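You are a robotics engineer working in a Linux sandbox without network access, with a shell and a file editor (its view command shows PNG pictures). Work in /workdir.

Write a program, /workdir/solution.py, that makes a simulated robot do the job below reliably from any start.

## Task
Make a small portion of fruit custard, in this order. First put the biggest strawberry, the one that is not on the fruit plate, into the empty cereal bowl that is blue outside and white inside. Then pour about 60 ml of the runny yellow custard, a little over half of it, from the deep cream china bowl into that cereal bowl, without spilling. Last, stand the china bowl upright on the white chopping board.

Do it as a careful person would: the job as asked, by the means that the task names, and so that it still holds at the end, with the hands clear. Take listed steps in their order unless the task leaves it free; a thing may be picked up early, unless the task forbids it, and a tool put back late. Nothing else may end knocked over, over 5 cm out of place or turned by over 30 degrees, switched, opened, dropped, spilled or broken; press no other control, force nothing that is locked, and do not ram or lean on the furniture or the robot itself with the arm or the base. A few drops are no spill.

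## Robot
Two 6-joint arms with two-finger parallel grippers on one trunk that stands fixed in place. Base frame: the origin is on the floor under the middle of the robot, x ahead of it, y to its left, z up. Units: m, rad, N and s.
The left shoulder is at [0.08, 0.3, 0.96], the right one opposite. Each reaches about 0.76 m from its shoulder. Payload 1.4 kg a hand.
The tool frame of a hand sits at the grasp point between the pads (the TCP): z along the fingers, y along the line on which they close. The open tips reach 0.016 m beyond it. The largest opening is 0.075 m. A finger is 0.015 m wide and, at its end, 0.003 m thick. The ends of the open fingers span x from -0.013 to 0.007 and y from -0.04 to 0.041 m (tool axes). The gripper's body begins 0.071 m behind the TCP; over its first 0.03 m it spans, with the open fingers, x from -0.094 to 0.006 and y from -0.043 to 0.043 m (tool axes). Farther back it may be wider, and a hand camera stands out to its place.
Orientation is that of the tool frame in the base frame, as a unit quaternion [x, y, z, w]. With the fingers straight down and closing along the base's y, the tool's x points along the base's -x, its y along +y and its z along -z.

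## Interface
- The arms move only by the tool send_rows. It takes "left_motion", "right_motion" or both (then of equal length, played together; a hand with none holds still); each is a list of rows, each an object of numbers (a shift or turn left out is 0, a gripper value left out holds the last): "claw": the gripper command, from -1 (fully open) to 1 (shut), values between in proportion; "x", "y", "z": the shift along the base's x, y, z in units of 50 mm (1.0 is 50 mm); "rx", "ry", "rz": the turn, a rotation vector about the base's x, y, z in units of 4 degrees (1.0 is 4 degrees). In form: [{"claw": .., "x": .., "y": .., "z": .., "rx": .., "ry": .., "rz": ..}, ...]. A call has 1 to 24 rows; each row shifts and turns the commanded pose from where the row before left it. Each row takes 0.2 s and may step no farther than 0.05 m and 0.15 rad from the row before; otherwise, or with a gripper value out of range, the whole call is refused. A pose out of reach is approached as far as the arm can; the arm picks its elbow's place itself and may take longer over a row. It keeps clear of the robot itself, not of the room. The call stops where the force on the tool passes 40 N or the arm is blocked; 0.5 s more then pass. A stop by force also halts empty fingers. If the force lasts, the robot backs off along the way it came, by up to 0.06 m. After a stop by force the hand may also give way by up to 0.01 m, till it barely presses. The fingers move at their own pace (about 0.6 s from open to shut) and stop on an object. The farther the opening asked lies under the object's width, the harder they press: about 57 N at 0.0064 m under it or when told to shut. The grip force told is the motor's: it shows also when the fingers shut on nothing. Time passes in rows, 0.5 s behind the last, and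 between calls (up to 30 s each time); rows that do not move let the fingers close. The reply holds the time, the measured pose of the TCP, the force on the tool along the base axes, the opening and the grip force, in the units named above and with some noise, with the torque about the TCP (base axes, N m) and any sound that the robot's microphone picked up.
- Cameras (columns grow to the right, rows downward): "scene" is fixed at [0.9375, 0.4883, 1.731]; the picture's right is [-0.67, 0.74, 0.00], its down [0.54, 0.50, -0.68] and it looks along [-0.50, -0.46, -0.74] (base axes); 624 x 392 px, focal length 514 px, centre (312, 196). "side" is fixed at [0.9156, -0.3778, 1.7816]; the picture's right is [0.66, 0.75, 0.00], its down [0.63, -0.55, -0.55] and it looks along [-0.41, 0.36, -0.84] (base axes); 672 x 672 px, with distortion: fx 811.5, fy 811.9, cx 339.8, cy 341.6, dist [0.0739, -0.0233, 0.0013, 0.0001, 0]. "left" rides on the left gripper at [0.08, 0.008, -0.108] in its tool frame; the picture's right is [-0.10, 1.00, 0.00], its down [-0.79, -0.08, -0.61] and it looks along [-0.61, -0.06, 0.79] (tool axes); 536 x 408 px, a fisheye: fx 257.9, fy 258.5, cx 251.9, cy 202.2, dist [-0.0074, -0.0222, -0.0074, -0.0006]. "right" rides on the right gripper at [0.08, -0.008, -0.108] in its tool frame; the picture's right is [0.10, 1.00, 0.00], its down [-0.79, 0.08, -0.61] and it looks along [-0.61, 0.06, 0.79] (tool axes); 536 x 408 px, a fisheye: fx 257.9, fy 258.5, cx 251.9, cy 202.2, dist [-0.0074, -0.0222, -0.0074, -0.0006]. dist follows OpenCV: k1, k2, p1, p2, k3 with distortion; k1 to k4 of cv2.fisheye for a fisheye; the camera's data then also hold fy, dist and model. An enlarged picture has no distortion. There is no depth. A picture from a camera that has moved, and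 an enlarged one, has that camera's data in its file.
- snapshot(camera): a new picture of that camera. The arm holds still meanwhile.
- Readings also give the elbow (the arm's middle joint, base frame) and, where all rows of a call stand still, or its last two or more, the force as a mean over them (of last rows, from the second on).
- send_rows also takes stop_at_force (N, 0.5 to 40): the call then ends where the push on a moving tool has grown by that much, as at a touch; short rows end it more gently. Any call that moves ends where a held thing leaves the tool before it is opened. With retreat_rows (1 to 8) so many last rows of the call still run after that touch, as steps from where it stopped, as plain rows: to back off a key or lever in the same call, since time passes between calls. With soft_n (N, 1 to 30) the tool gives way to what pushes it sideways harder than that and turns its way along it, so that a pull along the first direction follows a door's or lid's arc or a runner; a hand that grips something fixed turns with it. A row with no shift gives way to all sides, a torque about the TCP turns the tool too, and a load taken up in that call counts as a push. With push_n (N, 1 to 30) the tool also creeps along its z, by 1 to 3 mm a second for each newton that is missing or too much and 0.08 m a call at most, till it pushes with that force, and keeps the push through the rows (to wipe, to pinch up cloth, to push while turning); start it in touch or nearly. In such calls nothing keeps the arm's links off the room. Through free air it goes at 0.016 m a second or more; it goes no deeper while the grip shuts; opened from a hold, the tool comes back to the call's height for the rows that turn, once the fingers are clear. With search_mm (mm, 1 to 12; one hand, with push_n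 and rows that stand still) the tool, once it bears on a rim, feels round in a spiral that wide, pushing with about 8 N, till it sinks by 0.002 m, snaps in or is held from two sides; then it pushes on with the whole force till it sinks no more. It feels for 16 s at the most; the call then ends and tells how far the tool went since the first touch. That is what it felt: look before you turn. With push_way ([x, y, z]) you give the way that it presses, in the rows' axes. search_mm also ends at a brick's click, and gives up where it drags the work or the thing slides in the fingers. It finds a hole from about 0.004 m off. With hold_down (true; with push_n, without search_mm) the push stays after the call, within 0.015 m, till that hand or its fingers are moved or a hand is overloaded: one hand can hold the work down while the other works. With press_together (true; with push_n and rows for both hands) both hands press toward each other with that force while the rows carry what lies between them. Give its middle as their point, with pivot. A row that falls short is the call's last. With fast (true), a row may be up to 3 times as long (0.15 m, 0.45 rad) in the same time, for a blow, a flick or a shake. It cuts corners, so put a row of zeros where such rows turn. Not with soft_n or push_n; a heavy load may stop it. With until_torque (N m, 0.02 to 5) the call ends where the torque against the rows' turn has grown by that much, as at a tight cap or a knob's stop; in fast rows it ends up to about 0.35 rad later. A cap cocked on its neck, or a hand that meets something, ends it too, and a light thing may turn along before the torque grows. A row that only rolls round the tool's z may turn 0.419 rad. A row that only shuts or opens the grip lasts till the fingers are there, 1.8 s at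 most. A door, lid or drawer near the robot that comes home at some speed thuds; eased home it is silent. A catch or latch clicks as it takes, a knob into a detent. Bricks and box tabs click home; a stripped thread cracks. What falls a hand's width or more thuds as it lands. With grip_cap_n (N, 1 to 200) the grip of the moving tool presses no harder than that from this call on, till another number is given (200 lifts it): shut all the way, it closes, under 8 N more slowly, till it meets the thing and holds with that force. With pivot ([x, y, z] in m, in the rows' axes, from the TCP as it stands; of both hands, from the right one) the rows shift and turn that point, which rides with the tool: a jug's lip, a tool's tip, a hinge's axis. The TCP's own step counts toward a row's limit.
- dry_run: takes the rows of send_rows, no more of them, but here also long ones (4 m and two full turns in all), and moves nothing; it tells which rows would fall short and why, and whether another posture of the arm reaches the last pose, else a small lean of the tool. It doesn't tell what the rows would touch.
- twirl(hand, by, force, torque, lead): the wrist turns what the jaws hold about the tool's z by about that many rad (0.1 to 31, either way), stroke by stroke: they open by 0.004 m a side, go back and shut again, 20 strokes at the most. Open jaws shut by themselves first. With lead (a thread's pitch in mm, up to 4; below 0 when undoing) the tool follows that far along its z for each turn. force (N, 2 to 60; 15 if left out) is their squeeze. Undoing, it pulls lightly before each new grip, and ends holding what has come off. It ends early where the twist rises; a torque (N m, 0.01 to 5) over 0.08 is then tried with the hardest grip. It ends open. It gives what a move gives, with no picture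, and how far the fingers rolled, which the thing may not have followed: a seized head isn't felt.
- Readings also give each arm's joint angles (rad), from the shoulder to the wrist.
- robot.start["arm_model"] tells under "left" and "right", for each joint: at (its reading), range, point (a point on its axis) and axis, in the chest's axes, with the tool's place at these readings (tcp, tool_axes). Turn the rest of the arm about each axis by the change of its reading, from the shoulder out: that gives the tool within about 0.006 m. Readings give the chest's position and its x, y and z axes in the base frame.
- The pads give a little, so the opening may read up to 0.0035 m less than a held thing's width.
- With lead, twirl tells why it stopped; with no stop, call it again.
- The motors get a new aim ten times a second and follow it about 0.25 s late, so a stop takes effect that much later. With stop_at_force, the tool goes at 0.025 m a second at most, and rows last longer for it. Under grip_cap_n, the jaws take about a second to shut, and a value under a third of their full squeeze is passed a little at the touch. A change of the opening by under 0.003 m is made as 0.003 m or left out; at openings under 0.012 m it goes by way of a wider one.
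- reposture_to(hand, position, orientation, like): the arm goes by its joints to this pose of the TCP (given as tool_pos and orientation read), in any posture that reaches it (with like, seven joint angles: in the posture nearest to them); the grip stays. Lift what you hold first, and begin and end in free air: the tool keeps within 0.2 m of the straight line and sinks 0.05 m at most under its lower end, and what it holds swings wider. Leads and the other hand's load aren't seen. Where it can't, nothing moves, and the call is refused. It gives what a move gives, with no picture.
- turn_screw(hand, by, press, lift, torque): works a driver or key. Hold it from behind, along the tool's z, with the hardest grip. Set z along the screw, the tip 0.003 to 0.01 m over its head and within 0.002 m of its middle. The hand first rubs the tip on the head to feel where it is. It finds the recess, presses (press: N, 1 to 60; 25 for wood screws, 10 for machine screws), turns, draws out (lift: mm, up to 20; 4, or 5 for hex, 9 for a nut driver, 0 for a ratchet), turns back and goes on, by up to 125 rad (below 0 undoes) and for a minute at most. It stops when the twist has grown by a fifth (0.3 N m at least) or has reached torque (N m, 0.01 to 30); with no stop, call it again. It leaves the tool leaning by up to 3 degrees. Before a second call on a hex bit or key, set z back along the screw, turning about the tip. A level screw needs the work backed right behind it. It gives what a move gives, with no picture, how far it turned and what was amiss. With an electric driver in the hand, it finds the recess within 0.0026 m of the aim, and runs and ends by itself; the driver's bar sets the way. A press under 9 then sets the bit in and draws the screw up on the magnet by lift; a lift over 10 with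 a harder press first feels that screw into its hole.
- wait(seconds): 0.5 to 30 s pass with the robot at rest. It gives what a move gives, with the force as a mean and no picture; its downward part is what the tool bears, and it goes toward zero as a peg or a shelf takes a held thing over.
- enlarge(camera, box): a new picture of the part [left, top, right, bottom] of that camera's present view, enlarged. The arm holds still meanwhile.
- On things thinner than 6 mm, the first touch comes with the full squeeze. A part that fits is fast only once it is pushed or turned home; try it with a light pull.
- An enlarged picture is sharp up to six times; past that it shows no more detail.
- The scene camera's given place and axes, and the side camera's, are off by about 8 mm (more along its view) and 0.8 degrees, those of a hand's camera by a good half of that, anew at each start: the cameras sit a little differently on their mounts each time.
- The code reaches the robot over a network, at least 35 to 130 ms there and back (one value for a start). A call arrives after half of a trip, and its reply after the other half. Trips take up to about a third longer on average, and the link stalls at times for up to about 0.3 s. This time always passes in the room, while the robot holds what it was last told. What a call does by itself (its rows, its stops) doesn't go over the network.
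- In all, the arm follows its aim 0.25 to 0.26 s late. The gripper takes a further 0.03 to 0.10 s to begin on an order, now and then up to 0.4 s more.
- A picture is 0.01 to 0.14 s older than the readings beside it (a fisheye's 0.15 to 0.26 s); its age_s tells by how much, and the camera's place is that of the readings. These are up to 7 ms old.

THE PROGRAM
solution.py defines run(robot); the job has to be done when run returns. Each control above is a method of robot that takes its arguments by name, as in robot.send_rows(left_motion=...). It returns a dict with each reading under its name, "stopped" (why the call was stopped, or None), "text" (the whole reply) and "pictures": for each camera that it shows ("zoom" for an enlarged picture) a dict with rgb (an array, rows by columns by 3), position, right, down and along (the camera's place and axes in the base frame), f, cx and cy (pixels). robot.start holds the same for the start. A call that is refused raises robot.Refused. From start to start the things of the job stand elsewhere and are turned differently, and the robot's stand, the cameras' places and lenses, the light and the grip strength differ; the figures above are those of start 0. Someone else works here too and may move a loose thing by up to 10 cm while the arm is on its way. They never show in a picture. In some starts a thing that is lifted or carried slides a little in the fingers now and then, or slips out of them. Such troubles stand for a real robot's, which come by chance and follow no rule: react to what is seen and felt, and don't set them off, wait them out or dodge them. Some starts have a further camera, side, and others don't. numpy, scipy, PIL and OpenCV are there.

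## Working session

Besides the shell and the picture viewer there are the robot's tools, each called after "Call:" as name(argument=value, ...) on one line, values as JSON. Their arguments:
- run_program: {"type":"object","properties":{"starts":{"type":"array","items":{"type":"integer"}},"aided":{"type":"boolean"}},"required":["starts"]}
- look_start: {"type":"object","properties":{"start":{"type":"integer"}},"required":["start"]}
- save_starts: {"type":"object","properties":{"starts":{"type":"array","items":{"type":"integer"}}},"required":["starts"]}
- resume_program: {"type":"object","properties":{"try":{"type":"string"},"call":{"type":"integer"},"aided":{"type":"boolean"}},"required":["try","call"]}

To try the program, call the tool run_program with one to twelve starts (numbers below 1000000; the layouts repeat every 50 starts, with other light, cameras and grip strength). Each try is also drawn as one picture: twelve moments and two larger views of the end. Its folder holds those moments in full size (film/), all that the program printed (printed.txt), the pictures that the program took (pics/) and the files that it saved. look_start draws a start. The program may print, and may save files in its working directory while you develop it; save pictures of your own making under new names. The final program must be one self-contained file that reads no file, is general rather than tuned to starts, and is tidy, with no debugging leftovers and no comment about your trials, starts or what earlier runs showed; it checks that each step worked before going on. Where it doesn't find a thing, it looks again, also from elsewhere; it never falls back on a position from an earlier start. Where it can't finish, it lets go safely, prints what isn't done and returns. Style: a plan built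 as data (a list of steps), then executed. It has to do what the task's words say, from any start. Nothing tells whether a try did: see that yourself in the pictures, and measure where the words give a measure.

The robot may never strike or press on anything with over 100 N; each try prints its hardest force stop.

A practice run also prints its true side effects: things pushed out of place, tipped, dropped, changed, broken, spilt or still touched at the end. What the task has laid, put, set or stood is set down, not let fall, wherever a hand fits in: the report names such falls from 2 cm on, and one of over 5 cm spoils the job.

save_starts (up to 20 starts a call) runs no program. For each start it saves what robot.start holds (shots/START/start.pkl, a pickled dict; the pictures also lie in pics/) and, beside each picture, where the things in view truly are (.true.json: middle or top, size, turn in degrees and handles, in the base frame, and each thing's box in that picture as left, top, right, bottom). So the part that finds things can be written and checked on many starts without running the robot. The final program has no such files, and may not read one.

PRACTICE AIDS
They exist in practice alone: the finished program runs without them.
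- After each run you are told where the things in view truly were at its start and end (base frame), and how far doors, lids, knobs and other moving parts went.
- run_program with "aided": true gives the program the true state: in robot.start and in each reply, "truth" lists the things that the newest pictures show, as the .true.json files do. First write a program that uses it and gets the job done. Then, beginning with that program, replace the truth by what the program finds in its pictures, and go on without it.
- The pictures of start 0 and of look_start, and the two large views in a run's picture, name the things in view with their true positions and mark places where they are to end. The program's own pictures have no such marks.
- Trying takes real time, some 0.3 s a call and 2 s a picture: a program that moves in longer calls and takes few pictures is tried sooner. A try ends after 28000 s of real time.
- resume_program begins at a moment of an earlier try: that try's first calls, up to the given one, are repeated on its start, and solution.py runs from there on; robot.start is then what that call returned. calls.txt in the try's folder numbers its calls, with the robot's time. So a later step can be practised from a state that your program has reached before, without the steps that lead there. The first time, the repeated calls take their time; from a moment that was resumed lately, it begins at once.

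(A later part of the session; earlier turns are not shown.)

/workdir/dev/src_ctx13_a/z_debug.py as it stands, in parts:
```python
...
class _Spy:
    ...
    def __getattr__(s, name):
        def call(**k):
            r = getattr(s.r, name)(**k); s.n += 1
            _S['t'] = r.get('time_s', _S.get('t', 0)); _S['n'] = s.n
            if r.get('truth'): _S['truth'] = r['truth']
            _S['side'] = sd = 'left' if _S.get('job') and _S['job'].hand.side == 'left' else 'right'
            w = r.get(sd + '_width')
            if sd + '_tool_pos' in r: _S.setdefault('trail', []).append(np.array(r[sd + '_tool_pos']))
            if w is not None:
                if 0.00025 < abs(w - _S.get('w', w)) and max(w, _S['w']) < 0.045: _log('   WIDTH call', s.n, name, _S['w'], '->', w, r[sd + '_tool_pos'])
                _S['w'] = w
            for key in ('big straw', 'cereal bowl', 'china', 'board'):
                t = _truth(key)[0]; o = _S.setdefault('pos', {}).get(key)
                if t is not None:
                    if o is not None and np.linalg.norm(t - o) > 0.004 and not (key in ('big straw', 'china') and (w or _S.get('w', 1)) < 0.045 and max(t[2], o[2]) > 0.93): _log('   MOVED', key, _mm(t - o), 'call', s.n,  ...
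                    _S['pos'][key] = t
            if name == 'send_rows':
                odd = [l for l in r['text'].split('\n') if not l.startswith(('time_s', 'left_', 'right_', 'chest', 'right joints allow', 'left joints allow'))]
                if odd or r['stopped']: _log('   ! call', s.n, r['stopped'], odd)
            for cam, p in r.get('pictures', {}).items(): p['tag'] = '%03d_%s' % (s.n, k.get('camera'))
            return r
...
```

```bash
cd /workdir && sed -i "s/'right joints allow', 'left joints allow'/'right joints allow', 'left joints allow', 'stops so far'/" src/z_debug.py; for s in 43 15093 28743 370043; do echo "=========== $s"; awk '/STEP stand/,/STEP leave/' runs/084_start$s/log.txt | grep -v "stops so far\|fit_\|custard_in" | grep "standing_pose\|settle\|X \|touch_down\|STEP\|find_board\|WIDTH" | sed 's/(calls \([0-9-]*\))/\1/;s/  */ /g' | cut -c1-260 | head -16; done
```

```text
=========== 43
 205.3 STEP stand the china bowl on the chopping board call 173
 209.7 find_board 175_scene [600.0 288.0 912.0] tilt 90.0 sup 0.97
 209.7 find_board 176_side [596.0 288.0 912.0] tilt 90.0 sup 1.13
 209.7 standing_pose [571.1 143.3 956.8] pitch 56 roll 17 rel 
 215.5 WIDTH call 177 send_rows 0.0062 -> 0.0056 [0.5416, 0.1105, 1.063]
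 216.4 settle 177-178 right to [540.0 116.3 1031.8] miss [-0.8 0.1 6.6] [ 0.5 -0.6 0.3] elbow 0.75
 216.4 find_board 179_scene [600.0 288.0 912.0] tilt 90.0 sup 0.90 err [0.0 7.0 0.0] truetilt 0
 216.4 find_board 180_side [596.0 288.0 912.0] tilt 90.0 sup 1.08 err [-4.0 7.0 0.0] truetilt 0
 225.5 X settle Trouble('the right hand does not get to its place')
 226.3 find_board 188_scene [600.0 288.0 912.0] tilt 90.0 sup 0.55 err [0.0 7.0 0.0] truetilt 0
 226.3 find_board 189_side [596.0 284.0 912.0] tilt 90.0 sup 0.78 err [-4.0 3.0 0.0] truetilt 0
 226.3 standing_pose [571.0 141.3 956.8] pitch 56 roll 17 rel 
 229.6 settle 190-190 right to [540.8 117.2 1032.3] miss [3.0 2.4 -2.7] [-0.1 -0. 0.1] elbow 0.58
 230.4 settle 191-191 right to [539.8 114.3 1031.8] miss [-1.2 -0.5 5.5] [-0.1 -0.1 0. ] elbow 0.74
 230.4 find_board 192_scene [600.0 288.0 912.0] tilt 90.0 sup 0.88 err [0.0 7.0 0.0] truetilt 0
 230.4 find_board 193_side [596.0 288.0 912.0] tilt 90.0 sup 1.08 err [-4.0 7.0 0.0] truetilt 0
=========== 15093
 247.0 STEP stand the china bowl on the chopping board call 193
 251.5 find_board 195_scene None
 251.5 find_board 196_side [588.0 284.0 912.0] tilt 90.0 sup 1.25
 251.5 standing_pose [553.0 130.2 954.3] pitch 51 roll 16 rel 
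 257.1 WIDTH call 197 send_rows 0.0063 -> 0.0055 [0.5255, 0.0992, 1.046]
 257.1 settle 197-197 right to [521.9 103.1 1029.3] miss [3.6 -3.9 0.1] [ 0.3 -0.1 -0.5] elbow 0.81
 257.1 find_board 198_scene [588.0 288.0 912.0] tilt 90.0 sup 0.10 err [-12.0 7.0 0.0] truetilt 0
 257.1 find_board 199_side [588.0 284.0 912.0] tilt 90.0 sup 1.29 err [-12.0 3.0 0.0] truetilt 0
 261.7 settle 201-201 right to [553.0 130.2 972.3] miss [0.2 0.8 1.7] [ 0.3 -0.5 0.1] elbow 0.64
 266.5 touch_down 202-206 z-h 20 15 5 3 2 2 TRUE china [557.0 173.0 939.0] tilt 4
 267.6 WIDTH call 207 send_rows 0.0055 -> 0.0355 [0.5581, 0.1371, 0.9743]
 269.8 settle 208-208 right to [540.9 121.9 996.7] miss [2.1 2.7 2.2] [ 0.5 -0.4 0.1] elbow 0.78
 276.3 find_board 211_scene [580.0 300.0 912.0] tilt 90.0 sup 0.21 err [-20.0 19.0 0.0] truetilt 0
 276.3 find_board 212_side [588.0 284.0 912.0] tilt 90.0 sup 0.89 err [-12.0 3.0 0.0] truetilt 0
 278.0 find_board 214_scene [580.0 300.0 912.0] tilt 90.0 sup 0.21 err [-20.0 19.0 0.0] truetilt 0
 278.0 find_board 215_side [588.0 284.0 912.0] tilt 90.0 sup 0.89 err [-12.0 3.0 0.0] truetilt 0
=========== 28743
 326.7 STEP stand the china bowl on the chopping board call 273
 330.9 find_board 275_scene [584.0 284.0 912.0] tilt 90.0 sup 1.19
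 330.9 find_board 276_side [584.0 280.0 912.0] tilt 90.0 sup 1.06
 330.9 standing_pose [557.5 137.5 954.7] pitch 54 roll 17 rel 
 337.5 settle 277-278 right to [526.5 110.3 1029.7] miss [-0.5 0.4 1.8] [ 0.4 -0. 0.2] elbow 0.86
 337.5 find_board 279_scene [584.0 284.0 912.0] tilt 90.0 sup 1.17 err [-16.0 3.0 0.0] truetilt 0
 337.5 find_board 280_side [588.0 280.0 912.0] tilt 90.0 sup 0.93 err [-12.0 -1.0 0.0] truetilt 0
 342.2 settle 282-282 right to [557.5 137.5 972.7] miss [1.1 1.1 -1.9] [-0.3 -0.1 -0.1] elbow 0.68
 347.9 touch_down 283-288 z-h 16 15 5 0 1 0 -0 TRUE china [556.0 177.0 938.0] tilt 2
 348.8 WIDTH call 289 send_rows 0.0069 -> 0.0369 [0.5627, 0.1431, 0.9732]
 351.0 settle 290-290 right to [545.7 128.3 994.4] miss [4.0 3.3 4.4] [ 1.1 -0.9 0. ] elbow 0.86
 357.6 find_board 293_scene [584.0 284.0 912.0] tilt 90.0 sup 0.81 err [-16.0 3.0 0.0] truetilt 0
 357.6 find_board 294_side [584.0 280.0 912.0] tilt 90.0 sup 0.66 err [-16.0 -1.0 0.0] truetilt 0
 357.6 STEP result True
 357.6 STEP leave the cereal bowl in its place call 294
=========== 370043
 225.7 STEP stand the china bowl on the chopping board call 188
 230.2 find_board 190_scene [596.0 288.0 912.0] tilt 90.0 sup 0.40
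 230.2 standing_pose [560.8 134.4 954.6] pitch 54 roll 18 rel 
 235.5 settle 191-191 right to [529.6 107.4 1029.6] miss [3.0 -5.5 2.8] [ 0.3 0.1 -0.4] elbow 0.83
 235.5 find_board 192_scene [596.0 288.0 912.0] tilt 90.0 sup 0.40 err [-4.0 7.0 0.0] truetilt 0
 239.7 settle 194-194 right to [560.8 134.4 972.6] miss [1.5 3.0 -0.4] [ 0.3 -0.1 0.1] elbow 0.63
 244.5 touch_down 195-199 z-h 18 3 1 0 0 -0 TRUE china [559.0 175.0 938.0] tilt 1
 245.4 WIDTH call 200 send_rows 0.0066 -> 0.0366 [0.5658, 0.1407, 0.9719]
 248.7 settle 201-202 right to [549.0 126.3 994.5] miss [0.5 0.3 3.3] [ 0.4 -0.1 0. ] elbow 0.81
 255.1 find_board 205_scene None
 257.8 find_board 208_scene [596.0 288.0 912.0] tilt 90.0 sup 0.67 err [-4.0 7.0 0.0] truetilt 0
 257.8 STEP result True
 257.8 STEP leave the cereal bowl in its place call 208
```

```bash
cd /workdir; ls; ls dev | head -100; wc -l src/*.py
```

```text
__pycache__
dev
pics
runs
shots
solution.py
src
start0
b_vision_ctx5.py
boardres.pkl
boards.pkl
build.sh
e1.py
e2.py
e3.py
e4.py
e5.py
e6.py
endcheck.py
exp_cap.py
exp_dump.py
exp_force.py
exp_grip.py
exp_lift.py
fastik.py
kin.py
lib0.py
m1.png
m2.png
mont.py
o1.txt
o2.txt
prof.py
reach.py
reach2.py
reach3.py
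rec.py
show.py
solution_dev_043.py
solution_final_v1.py
solution_final_v2.py
src_ctx10_a
src_ctx11_a
src_ctx12_a
src_ctx13_a
src_ctx3
src_ctx8_before
sub.py
sum.sh
summ.py
t1.py
t10.py
t100.py
t101.py
t102.py
t103.py
t11.py
t12.py
t13.py
t14.py
t2.py
t20.py
t21.py
t22.py
t23.py
t24.py
t25.py
t26.py
t3.py
t30.py
t31.py
t32.py
t33.py
t4.py
t40.py
t41.py
t42.py
t43.py
t44.py
t45.py
t46.py
t47.py
t48.py
t49.py
t5.py
t50.py
t51.py
t52.py
t53.py
t6.py
t60.py
t61.py
t62.py
t63.py
t64.py
t7.py
t70.py
t71.py
t72.py
t73.py
t74.py
t75.py
t76.py
t77.py
t78.py
t79.py
t8.py
t80.py
  136 src/a_head.py
  366 src/b_vision.py
  263 src/c_arm.py
  232 src/d_poses.py
  644 src/e_job.py
  107 src/z_debug.py
 1748 total
```

```bash
cd /workdir; cat src/e_job.py
```

```text
# ---------------------------------------------------------------- the job

BERRY, CEREAL_BOWL, CHINA_BOWL, BOARD = "strawberry", "cereal bowl", "china bowl", "chopping board"
FINDERS = {BERRY: find_berry, CEREAL_BOWL: find_cereal, CHINA_BOWL: find_china, BOARD: find_board}
HEIGHTS = {BERRY: BERRY_Z, CEREAL_BOWL: CEREAL_Z, CHINA_BOWL: CHINA_Z, BOARD: BOARD_Z}
SHAPES = {BERRY: BERRY_LUMP, CEREAL_BOWL: CEREAL, CHINA_BOWL: CHINA}
GOOD_WIDTHS = {BERRY: (0.024, 0.044), CEREAL_BOWL: (0.002, 0.016), CHINA_BOWL: (0.004, 0.014)}
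EMPTY_WIDTH = 0.002
RIM_GRIP_N = 60.0
MOST_REGRIPS = 3

# Where a hand looks for what the fixed cameras do not show: ahead, and to its own side.
SEARCH_PLACES = [(0.55, 0.0), (0.55, 0.27), (0.42, 0.15)]

# At TYPICAL_TILT the china bowl keeps TYPICAL_ML; more tilt lets out ML_PER_TILT.
TYPICAL_TILT, TYPICAL_ML = 36 * DEG, 60.0
ML_PER_TILT = 3.5 / DEG
MOST_TILT = 56 * DEG
DREGS_ML = 10.0
AFTERFLOW_ML = 3.0
FIRST_DOUBT_ML = 7.5
NEAR_ENOUGH_ML = 4.5


def on_level(view, place, height):
    """Where the line of sight to place is at that height."""
    return view.position + (place - view.position) * (height - view.position[2]) / (place[2] - view.position[2])


class Job:
    """What is known about the kitchen, and the actions and checks that the plan is made of."""

    def __init__(self, robot):
        self.robot = robot
        readings = dict(robot.start)
        self.left, self.right = (Hand(robot, side, readings) for side in ("left", "right"))
        self.hand = self.right
        self.camera_shifts = {name: np.zeros(3) for name in robot.start["pictures"] if name not in ("left", "right")}
        self.seen = {}
        self.watched = None
        self.taken_from = None
        self.cereal_home = None
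        self.slid_to = None
        self.grip = None
        self.last_width = None
        self.loose = False
        self.regrips = 0
        self.pour = None
        self.tilt = 0.0
        self.filling = None
        self.custard = FILLING_ML

    # Looking about

    def fixed_views(self):
        views = []
        for name, shift in self.camera_shifts.items():
            views.append(View(self.robot.snapshot(camera=name)["pictures"][name]))
            views[-1].position += shift
        return views

    def outlooks(self):
        """Ever more thorough looks: as things are, with the free hands out of the way, and through those hands."""
        yield self.fixed_views()
        free = [hand for hand in (self.left, self.right) if not hand.holds]
        self.watched = None
        for hand in free:
            hand.withdraw(aside=0.7)
        yield self.fixed_views()
        for hand in free:
            for ahead, aside in SEARCH_PLACES:
                hand.swing(viewing_posture(hand, np.array([ahead, aside * hand.outward, COUNTER_Z])))
                view = hand.look()
                hand.withdraw()
                yield [view]

    def find(self, name, view, near=None):
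        return find_china(view, near, self.custard) if name == CHINA_BOWL else FINDERS[name](view, near)

    def standing(self, name, view, place):
        """Where a thing that the view shows at place is, given that it stands on the counter or on the board."""
        place = on_level(view, place, HEIGHTS[name])
        if name != BOARD and BOARD in self.seen and board_margin(self.seen[BOARD], place) > 0:
            return on_level(view, place, HEIGHTS[name] + BOARD_Z - COUNTER_Z)
        return place

    def note(self, name, views):
        """Note where the views show a thing, if they do."""
        near = self.seen[BOARD].place if name == BOARD and BOARD in self.seen else None
        finds = [seen._replace(place=self.standing(name, view, seen.place))
                 for view in views if (seen := self.find(name, view, near))]
        if finds:
            best = max(finds, key=lambda seen: seen.support)
            agreeing = [seen.place for seen in finds if flat_distance(seen.place, best.place) < 0.05]
            self.seen[name] = best._replace(place=at_height(np.mean(agreeing, axis=0), best.place[2]))
        return bool(finds)

    def locate(self, *names):
        for views in self.outlooks():
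            names = [name for name in names if not self.note(name, views)]
            if not names:
                return
        raise Trouble(f"the {names[0]} is nowhere to be seen")

    def align(self, views, name):
        """Shift the fixed cameras, and these views of theirs, so that they show a thing where a hand measured it."""
        known = self.seen[name].place
        for shift, view in zip(self.camera_shifts.values(), views):
            seen = self.find(name, view, known)
            if seen and flat_distance(shown := on_level(view, seen.place, known[2]), known) < 0.065:
                shift += known - shown
                view.position += known - shown
                self.cereal_home = self.cereal_home + (known - shown) / len(views)

    def align_cameras(self):
        self.hand.withdraw()
        self.align(self.fixed_views(), CEREAL_BOWL)

    def obstacles(self, *names):
        return [board_obstacle(self.seen[name]) if name == BOARD else bowl_obstacle(SHAPES[name], self.seen[name].place)
                for name in names]

    def look_at(self, hand, name):
        """Measure a thing against a hand; gives how far it is, by place or tilt, from what was thought."""
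        before = self.seen[name].place
        seen = self.find(name, hand.look(), before)
        if seen is None or (place := hand.level_by(seen, before[2])) is None:
            return None
        self.seen[name] = Seen(place, UP, seen.support)
        return max(flat_distance(place, before), 0.2 * angle_between(seen.axis, UP))

    def other_bowls_moved(self, name):
        """Note anew where the bowls beside this thing stand; gives whether one of them has been moved."""
        views = self.fixed_views()
        if name == BERRY:
            self.align(views, BERRY)
        places = {bowl: self.seen[bowl].place for bowl in (CEREAL_BOWL, CHINA_BOWL) if bowl != name}
        for bowl in places:
            self.note(bowl, views)
        return any(flat_distance(self.seen[bowl].place, place) > 0.03 for bowl, place in places.items())

    def watch(self, place, distance):
        if self.watched is None or flat_distance(place, self.watched) > 0.035:
            self.left.rise()
            self.left.shut(10)
            self.left.swing(viewing_posture(self.left, place, distance))
            self.watched = place

    def watch_cereal(self):
        """A close view of the cereal bowl from the left hand, with the bowl as that view shows it."""
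        for distance in (0.30, 0.32, 0.28, 0.34):
            self.watch(self.seen[CEREAL_BOWL].place, distance)
            if self.look_at(self.left, CEREAL_BOWL) is None:
                self.locate(CEREAL_BOWL)
            elif flat_distance(self.seen[CEREAL_BOWL].place, self.watched) <= 0.035:
                place = self.seen[CEREAL_BOWL].place
                view = self.left.look_closely(place + circle(16) * 0.09)
                cereal = fit_cereal(view, Seen(place, UP, 0), (0.005, 0.003, 0.002, 0.001))
                if cereal.support > 0.55:
                    return view, cereal
            self.watched = None
        raise Trouble("the left hand gets no view of the cereal bowl")

    def survey(self):
        self.locate(BOARD, BERRY, CEREAL_BOWL, CHINA_BOWL)
        self.cereal_home = self.seen[CEREAL_BOWL].place

    def has_seen_all(self):
        return len(self.seen) == len(FINDERS)

    # Taking and letting go

    def rough_pose(self, name, plan):
        """The pose to head for while a thing's place is in doubt; what seems out of reach may well be nearer."""
        place = self.seen[name].place
        for _ in range(3):
            with suppress(OutOfReach):
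                return plan(place)
            place = place - 0.015 * heading(self.hand.arm.bearing(place))
        return plan(place)

    def close_in(self, name, plan, waypoints):
        """Bring the working hand to the pose that plan gives for a thing, looking again from each waypoint."""
        hand, stage = self.hand, 0
        position, axes = self.rough_pose(name, plan)
        hand.rise()
        hand.travel(waypoints(position)[0], axes)
        for _ in range(8):
            hand.settle(waypoints(position)[stage], axes, tolerance=0.004)
            moved = self.look_at(hand, name)
            if moved is None or moved > (0.012 if stage else 0.02) or self.other_bowls_moved(name):
                if stage:
                    hand.glide(waypoints(position)[0])
                elif moved is None:
                    hand.glide(over(hand, hand.position, 0.015, back=4))
                    if self.look_at(hand, name) is None:
                        self.locate(name)
                stage = 0
                position, axes = self.rough_pose(name, plan)
                hand.travel(waypoints(position)[0], axes)
                continue
            position, axes = plan(self.seen[name].place)
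            stage += 1
            if stage == len(waypoints(position)):
                hand.settle(waypoints(position)[-1], axes, tolerance=0.003)
                hand.come_down(position, axes)
                return position, axes
        raise Trouble(f"the {name} does not stay where it is seen")

    def still_holds(self, name):
        if self.hand.holds == name and self.hand.reading("width") < EMPTY_WIDTH:
            self.hand.release()
        return self.hand.holds == name

    def must_hold(self, name):
        if not self.still_holds(name):
            raise Trouble(f"the {name} is not in the fingers")

    def take_hold(self, name):
        self.taken_from = self.seen[name].place
        low, high = GOOD_WIDTHS[name]
        if name == BERRY:
            self.hand.shut_softly(widest=high)
        else:
            self.hand.shut(RIM_GRIP_N)
        self.hand.holds = name
        if not low < self.hand.reading("width") < high:
            self.let_go()
            raise Trouble(f"the fingers get no good hold of the {name}")

    def pinch_rim(self, name, pinches, neighbours, slide=np.zeros_like):
        hand = self.hand
        hand.open(RIM_OPENING)
        self.close_in(name, lambda rim: rim_grip_pose(hand, rim, pinches, self.obstacles(*neighbours), slide(rim)),
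                      lambda at: [over(hand, at, *hover) for hover in RIM_HOVERS])
        self.take_hold(name)

    def let_go(self):
        hand = self.hand
        position, axes = hand.position, hand.axes
        hand.release()
        hand.settle(over(hand, position, 0.04), axes, step=0.006, tolerance=0.008)
        hand.glide(over(hand, position, 0.085))

    def put_back(self):
        """Put whatever is held back where it was taken from."""
        hand = self.hand
        if self.still_holds(CHINA_BOWL):
            self.put_china_back()
        elif self.still_holds(BERRY):
            position, axes = self.berry_grip(self.taken_from)
            hand.rise()
            hand.travel(position + UP * BERRY_HOVER, axes)
            hand.come_down(position, axes)
        if hand.holds:
            self.let_go()

    # The cereal bowl's place

    def slide_cereal(self, slide, neighbours):
        """Slide the cereal bowl over the counter by its rim; slide gives the shift for the place where it stands."""
        from_left, from_right = flat_distance(SHOULDERS, self.seen[CEREAL_BOWL].place)
        first, second = (self.left, self.right) if from_right > max(from_left, PINCH_REACH) else (self.right, self.left)
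        try:
            self.slide_cereal_with(first, slide, neighbours)
        except OutOfReach:
            self.slide_cereal_with(second, slide, neighbours)
        self.align(self.fixed_views(), CEREAL_BOWL)

    def slide_cereal_with(self, hand, slide, neighbours):
        """Fingers that toe in turn the bowl as they shut, so they turn it back on the way."""
        if hand is self.left:
            self.right.withdraw()
        self.hand, self.watched = hand, None
        self.left.withdraw()
        try:
            self.pinch_rim(CEREAL_BOWL, cereal_pinches(hand), neighbours, slide)
            shift = slide(self.taken_from)
            goal, self.slid_to = hand.position + shift, self.taken_from + shift
            square = about_up(toe_in(hand, hand.position, hand.axes, self.taken_from)) @ hand.axes
            self.seen[CEREAL_BOWL] = Seen(self.slid_to, UP, 1.0)
            for _ in range(3):
                if (goal - hand.position) @ unit(shift) > 0.003:
                    hand.glide(at_height(goal, hand.position[2]), square, step=0.004)
        finally:
            self.put_back()
            hand.withdraw()
            self.hand = self.right

    def draw_cereal_nearer(self):
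        """Where the cereal bowl stands at the end of the right arm's reach, draw it a little nearer."""
        def nearer(rim):
            beyond = flat_distance(rim, SHOULDERS[1]) - EASY_REACH
            return -np.clip(SMALL_DRAW, beyond - 0.02, max(beyond + 0.025, 0)) * heading(self.right.arm.bearing(rim))

        place = self.seen[CEREAL_BOWL].place
        already_drawn = self.slid_to is not None and flat_distance(place, self.slid_to) < 0.03
        if not already_drawn and flat_distance(place, SHOULDERS[1]) > EASY_REACH:
            self.put_back()
            self.slide_cereal(nearer, (BERRY, CHINA_BOWL, BOARD))

    def cereal_is_in_place(self):
        """Whether the cereal bowl, if the robot has moved it at all, stands near where it was found."""
        if self.slid_to is None:
            return True
        self.locate(CEREAL_BOWL)
        return flat_distance(self.seen[CEREAL_BOWL].place, self.cereal_home) < MOST_ASTRAY

    def slide_cereal_back(self):
        def homeward(rim):
            return unit(self.cereal_home - rim) * max(flat_distance(rim, self.cereal_home) - 0.025, 0)

        if not self.cereal_is_in_place():
            self.slide_cereal(homeward, (CHINA_BOWL, BOARD))

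    # The strawberry

    def berry_grip(self, place):
        return berry_grip_pose(self.hand, place, self.obstacles(CEREAL_BOWL, CHINA_BOWL))

    def take_berry(self):
        if self.still_holds(BERRY):
            return
        hand = self.hand
        if self.taken_from is not None:
            hand.withdraw()
            self.locate(BERRY, CEREAL_BOWL, CHINA_BOWL)
        hand.open()
        position, _ = self.close_in(BERRY, self.berry_grip, lambda at: [at + UP * BERRY_HOVER, at + UP * 0.04])
        self.take_hold(BERRY)
        hand.glide(position + UP * BERRY_HOVER, step=0.012)
        self.must_hold(BERRY)

    def lay_berry(self):
        hand = self.hand

        def plan(place):
            return berry_release_pose(hand, place, self.obstacles(CEREAL_BOWL, CHINA_BOWL))

        def waypoints(at):
            return [over(hand, at, CEREAL_Z + 0.065 - at[2])]

        position, axes = self.close_in(CEREAL_BOWL, plan, waypoints)
        self.must_hold(BERRY)
        hand.open(min(hand.reading("width") + 0.014, BERRY_OPENING + 0.004))
        hand.glide(position + UP * 0.012)
        hand.glide(waypoints(position)[0], axes, step=0.012)

    def berry_is_in(self):
        if self.still_holds(BERRY):
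            return False
        self.hand.withdraw()
        return berry_in(*self.watch_cereal())

    # Carrying the china bowl

    def held_china(self):
        return Seen(self.hand.position + self.hand.axes @ self.grip.place, self.hand.axes @ self.grip.axis, 1.0)

    def has_slid(self):
        """The fingers close a little whenever the china bowl's wall slides between them."""
        self.must_hold(CHINA_BOWL)
        return abs(self.hand.reading("width") - self.last_width) > 0.00025

    def grip_is_firm(self):
        """Whether the pads still lie well below the china bowl's rim, and about as they were set."""
        return (self.last_width > 0.0049 and self.grip.place @ self.grip.axis > 0.003
                and angle_between(self.grip.axis, china_pinch(self.hand).axis) < 14 * DEG)

    def take_china(self):
        hand = self.hand
        if not self.still_holds(CHINA_BOWL):
            hand.withdraw()
            self.locate(CHINA_BOWL)
            self.pinch_rim(CHINA_BOWL, [china_pinch(hand)], (CEREAL_BOWL, BOARD))
            self.grip, self.tilt, self.loose = china_pinch(hand), 0.0, False
            self.last_width = hand.reading("width")
            self.lift_china()
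        self.raise_china()

    def lift_china(self):
        """Lift the bowl off bit by bit, which keeps the soft joints from dragging it as they take up its weight."""
        hand = self.hand
        position, axes = hand.position, hand.axes
        for _ in range(10):
            hand.glide(at_height(position, hand.position[2] + 0.012), axes, step=0.004)
            self.must_hold(CHINA_BOWL)
            if abs(hand.reading("width") - self.last_width) > 0.0012:
                break
            if hand.position[2] > position[2] + 0.012:
                return
        hand.touch_down(position[2])
        self.let_go()
        raise Trouble("the grip on the china bowl gives way")

    def raise_china(self):
        """Bring the held bowl up to the height at which it passes over the other things."""
        hand, missing = self.hand, CARRY_Z - self.held_china().place[2]
        if missing > 0.012:
            hand.settle(aloft(hand, hand.position, missing), hand.axes, tolerance=0.005)
        self.must_hold(CHINA_BOWL)

    def carry_china(self, rims, worth):
        """Carry the china bowl to above the best of these places; gives the pose in which it stands there."""
        hand = self.hand
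        position, axes = standing_pose(hand, self.grip, rims, worth, self.obstacles(CEREAL_BOWL, BOARD))
        self.raise_china()
        hand.settle(aloft(hand, position, CARRY_Z - rims[0, 2]), axes, step=0.014, turn=0.04, tolerance=0.008)
        self.must_hold(CHINA_BOWL)
        return position, axes

    def set_china_down(self, position, axes):
        hand, rim_height = self.hand, (position + axes @ self.grip.place)[2]
        hand.glide(aloft(hand, position, 0.04), axes, step=0.008)
        hand.settle(position + UP * LANDING, axes, step=0.005, tolerance=0.004)
        hand.touch_down(position[2])
        self.seen[CHINA_BOWL] = Seen(at_height(self.held_china().place, rim_height), UP, 1.0)
        self.let_go()

    def put_china_back(self):
        self.level_china()
        self.set_china_down(*self.carry_china(self.taken_from[None], np.zeros(1)))

    def put_loose_china_back(self):
        """A bowl that has slid far in the fingers is put down, to be taken anew."""
        if self.loose and self.still_holds(CHINA_BOWL):
            self.regrips += 1
            self.put_china_back()

    # The custard

    def watch_china(self):
        """A close view of the held china bowl from the left hand, with the bowl as that view shows it."""
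        place = self.held_china().place
        view = self.left.look_closely(place + circle(16) * 0.085)
        china = self.find(CHINA_BOWL, view, place)
        if china is None:
            raise Trouble("the left hand does not see the china bowl")
        return view, china

    def aim(self):
        """Bring the upright china bowl to its pouring place, by what the left hand sees of both bowls."""
        hand = self.hand
        self.watch_cereal()
        for _ in range(6):
            cereal = self.seen[CEREAL_BOWL].place
            try:
                self.pour = pour_plan(hand, self.grip, cereal)
            except OutOfReach:
                self.loose = True
                raise
            hand.settle(*pouring(hand, self.grip, self.pour, 0.0), step=0.012, turn=0.04, tolerance=0.003)
            self.must_hold(CHINA_BOWL)
            self.watch_cereal()
            held, china = self.held_china(), self.watch_china()[1]
            miss = china.place - held.place - (self.seen[CEREAL_BOWL].place - cereal)
            offset = at_height(held.place - china.place, 0)
            self.left.shift = self.left.shift + offset
            self.seen[CEREAL_BOWL] = Seen(self.seen[CEREAL_BOWL].place + offset, UP, 1.0)
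            self.grip = hand.grip_on(china._replace(place=china.place + offset))
            self.last_width = hand.reading("width")
            self.loose = self.regrips < MOST_REGRIPS and not self.grip_is_firm()
            if self.loose or np.linalg.norm(miss) < 0.006 and angle_between(china.axis, UP) < 3 * DEG:
                return
        raise Trouble("the china bowl does not get over the cereal bowl")

    def tip(self, tilt, pace):
        """Tilt the china bowl about its lip by pace (rad) in a row, making up piece by piece for the arm's lag."""
        hand = self.hand
        for end in np.linspace(self.tilt, tilt, int(abs(tilt - self.tilt) / (5 * pace)) + 2)[1:]:
            if end > self.tilt and self.has_slid():
                return
            tilts = np.linspace(self.tilt, end, int(abs(end - self.tilt) / pace) + 2)
            positions, axes = pouring(hand, self.grip, self.pour, tilts)
            self.tilt = end
            hand.follow(positions + np.outer(np.linspace(0, 0.7, len(tilts)), positions[0] - hand.position), axes)

    def level_china(self):
        if self.tilt:
            self.tip(0.0, 2.5 * DEG)

    def gauge(self):
        """Read how much the upright china bowl holds, once the custard lies still."""
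        readings = []
        while len(readings) < 2 or abs(readings[-1] - readings[-2]) > 2:
            self.hand.wait(1.5)
            view, china = self.watch_china()
            readings.append(custard_in(view, CHINA, china, UP))
            if readings[-1] is None or len(readings) > 5:
                raise Trouble("the custard's level cannot be read")
        self.custard = np.mean(readings[-2:])
        self.filling = self.filling or self.custard

    def poured(self):
        return self.filling - self.custard if self.filling else 0.0

    def pour_once(self, tilt):
        """Tilt the china bowl that far till it stops running, and bring it upright again.

        Gives the tilt that was reached, or None where the bowl slid in the fingers.
        """
        hand = self.hand
        self.tip(20 * DEG, 2 * DEG)
        self.tip(tilt, 0.8 * DEG)
        if not self.has_slid():
            hand.glide(*pouring(hand, self.grip, self.pour, tilt), step=0.003, turn=0.8 * DEG)
        for _ in range(3):
            if not self.has_slid():
                hand.wait(0.7)
        reached = angle_between(self.held_china().axis, UP)
        self.tip(max(self.tilt - 12 * DEG, 0), 2.5 * DEG)
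        hand.wait(1.5)
        self.level_china()
        return None if self.has_slid() else reached

    def pour_portion(self):
        """Pour a little less than is missing and read the level, till it is near enough."""
        self.level_china()
        tilt = None
        for _ in range(8):
            self.aim()
            if self.loose:
                raise Trouble("the china bowl has slid too far in the fingers")
            self.gauge()
            if self.poured() > PORTION_ML - NEAR_ENOUGH_ML:
                return
            if self.filling < PORTION_ML + DREGS_ML:
                raise Trouble("the china bowl holds too little custard")
            if tilt is None:
                tilt = TYPICAL_TILT + (TYPICAL_ML - self.custard - FIRST_DOUBT_ML) / ML_PER_TILT
            helping = PORTION_ML - self.poured() - AFTERFLOW_ML
            tilt = self.pour_once(min(tilt + helping / ML_PER_TILT, MOST_TILT))
        raise Trouble("the custard does not run out")

    def portion_is_in(self):
        if self.poured() <= PORTION_ML - NEAR_ENOUGH_ML:
            return False
        view, cereal = self.watch_cereal()
        return custard_in(view, CEREAL, cereal, cereal.axis) is not None

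    # The china bowl's last place

    def carry_china_to_board(self):
        """Carry the china bowl to above the board, and make sure that the board is still under it."""
        self.locate(BOARD)
        for _ in range(3):
            board = self.seen[BOARD]
            pose = self.carry_china(*places_on(board))
            self.note(BOARD, self.fixed_views())
            if flat_distance(self.seen[BOARD].place, board.place) < BOARD_DOUBT:
                self.seen[BOARD] = board
                return pose
        raise Trouble("the chopping board does not stay where it is seen")

    def stand_china(self):
        """Stand the china bowl on the board; where that is out of reach, the left hand takes over on the counter."""
        if self.hand is self.right and self.still_holds(CHINA_BOWL):
            self.level_china()
            self.left.withdraw(aside=0.5)
            try:
                return self.set_china_down(*self.carry_china_to_board())
            except OutOfReach:
                places = places_between(self.taken_from, self.seen[BOARD], self.seen[CEREAL_BOWL].place)
                self.set_china_down(*self.carry_china(*places))
        if not self.still_holds(CHINA_BOWL):
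            self.hand.withdraw(aside=0.5)
            self.locate(BOARD, CHINA_BOWL)
            self.hand = self.left if flat_distance(self.seen[CHINA_BOWL].place, SHOULDERS[0]) < 0.67 else self.right
            self.take_china()
        self.set_china_down(*self.carry_china_to_board())

    def china_is_on_board(self):
        if self.still_holds(CHINA_BOWL):
            return False
        self.hand.withdraw(aside=0.5)
        for views in self.outlooks():
            margins = [board_margin(board, on_level(view, china.place, BOARD_Z + CHINA.height)) for view in views
                       if (china := self.find(CHINA_BOWL, view, self.seen[CHINA_BOWL].place))
                       and (board := find_board(view, self.seen[BOARD].place))]
            if margins:
                return np.mean(margins) > GOOD_MARGIN - 0.01
        return False

    # Ending

    def clear_hands(self):
        self.put_back()
        for hand in (self.right, self.left):
            hand.withdraw()

    def hands_are_clear(self):
        return all(not hand.holds and np.abs(hand.posture - hand.rest).max() < 0.25 for hand in (self.left, self.right))


# ---------------------------------------------------------------- the plan

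Step = namedtuple("Step", "aim actions check tries")
PLAN = [
    Step("find the things", [Job.survey], Job.has_seen_all, tries=2),
    Step("put the strawberry into the cereal bowl",
         [Job.draw_cereal_nearer, Job.take_berry, Job.lay_berry, Job.align_cameras], Job.berry_is_in, tries=5),
    Step("pour 60 ml of custard into the cereal bowl",
         [Job.put_loose_china_back, Job.draw_cereal_nearer, Job.take_china, Job.pour_portion],
         Job.portion_is_in, tries=10),
    Step("stand the china bowl on the chopping board", [Job.stand_china], Job.china_is_on_board, tries=6),
    Step("leave the cereal bowl in its place", [Job.slide_cereal_back], Job.cereal_is_in_place, tries=3),
]
ENDING = Step("clear the hands", [Job.clear_hands], Job.hands_are_clear, tries=3)


@contextmanager
def reporting_trouble(step):
    """Whatever goes wrong in a step, the plan goes on to its next try, and in the end to letting go safely."""
    try:
        yield
    except Exception as trouble:
        print(f"Trouble while trying to {step.aim}: {trouble}.")


def carry_out(job, step):
    """Do a step till its check holds or its tries are used up."""
    for _ in range(step.tries):
        with reporting_trouble(step):
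            for action in step.actions:
                action(job)
        with reporting_trouble(step):
            if step.check(job):
                return True
    return False


def run(robot):
    job = Job(robot)
    undone = list(PLAN)
    while undone and carry_out(job, undone[0]):
        undone.pop(0)
    if not carry_out(job, ENDING):
        undone.append(ENDING)
    for step in undone:
        print(f"Not done: {step.aim}.")
    if not undone:
        print(f"Done, with about {job.poured():.0f} ml of custard poured.")
```

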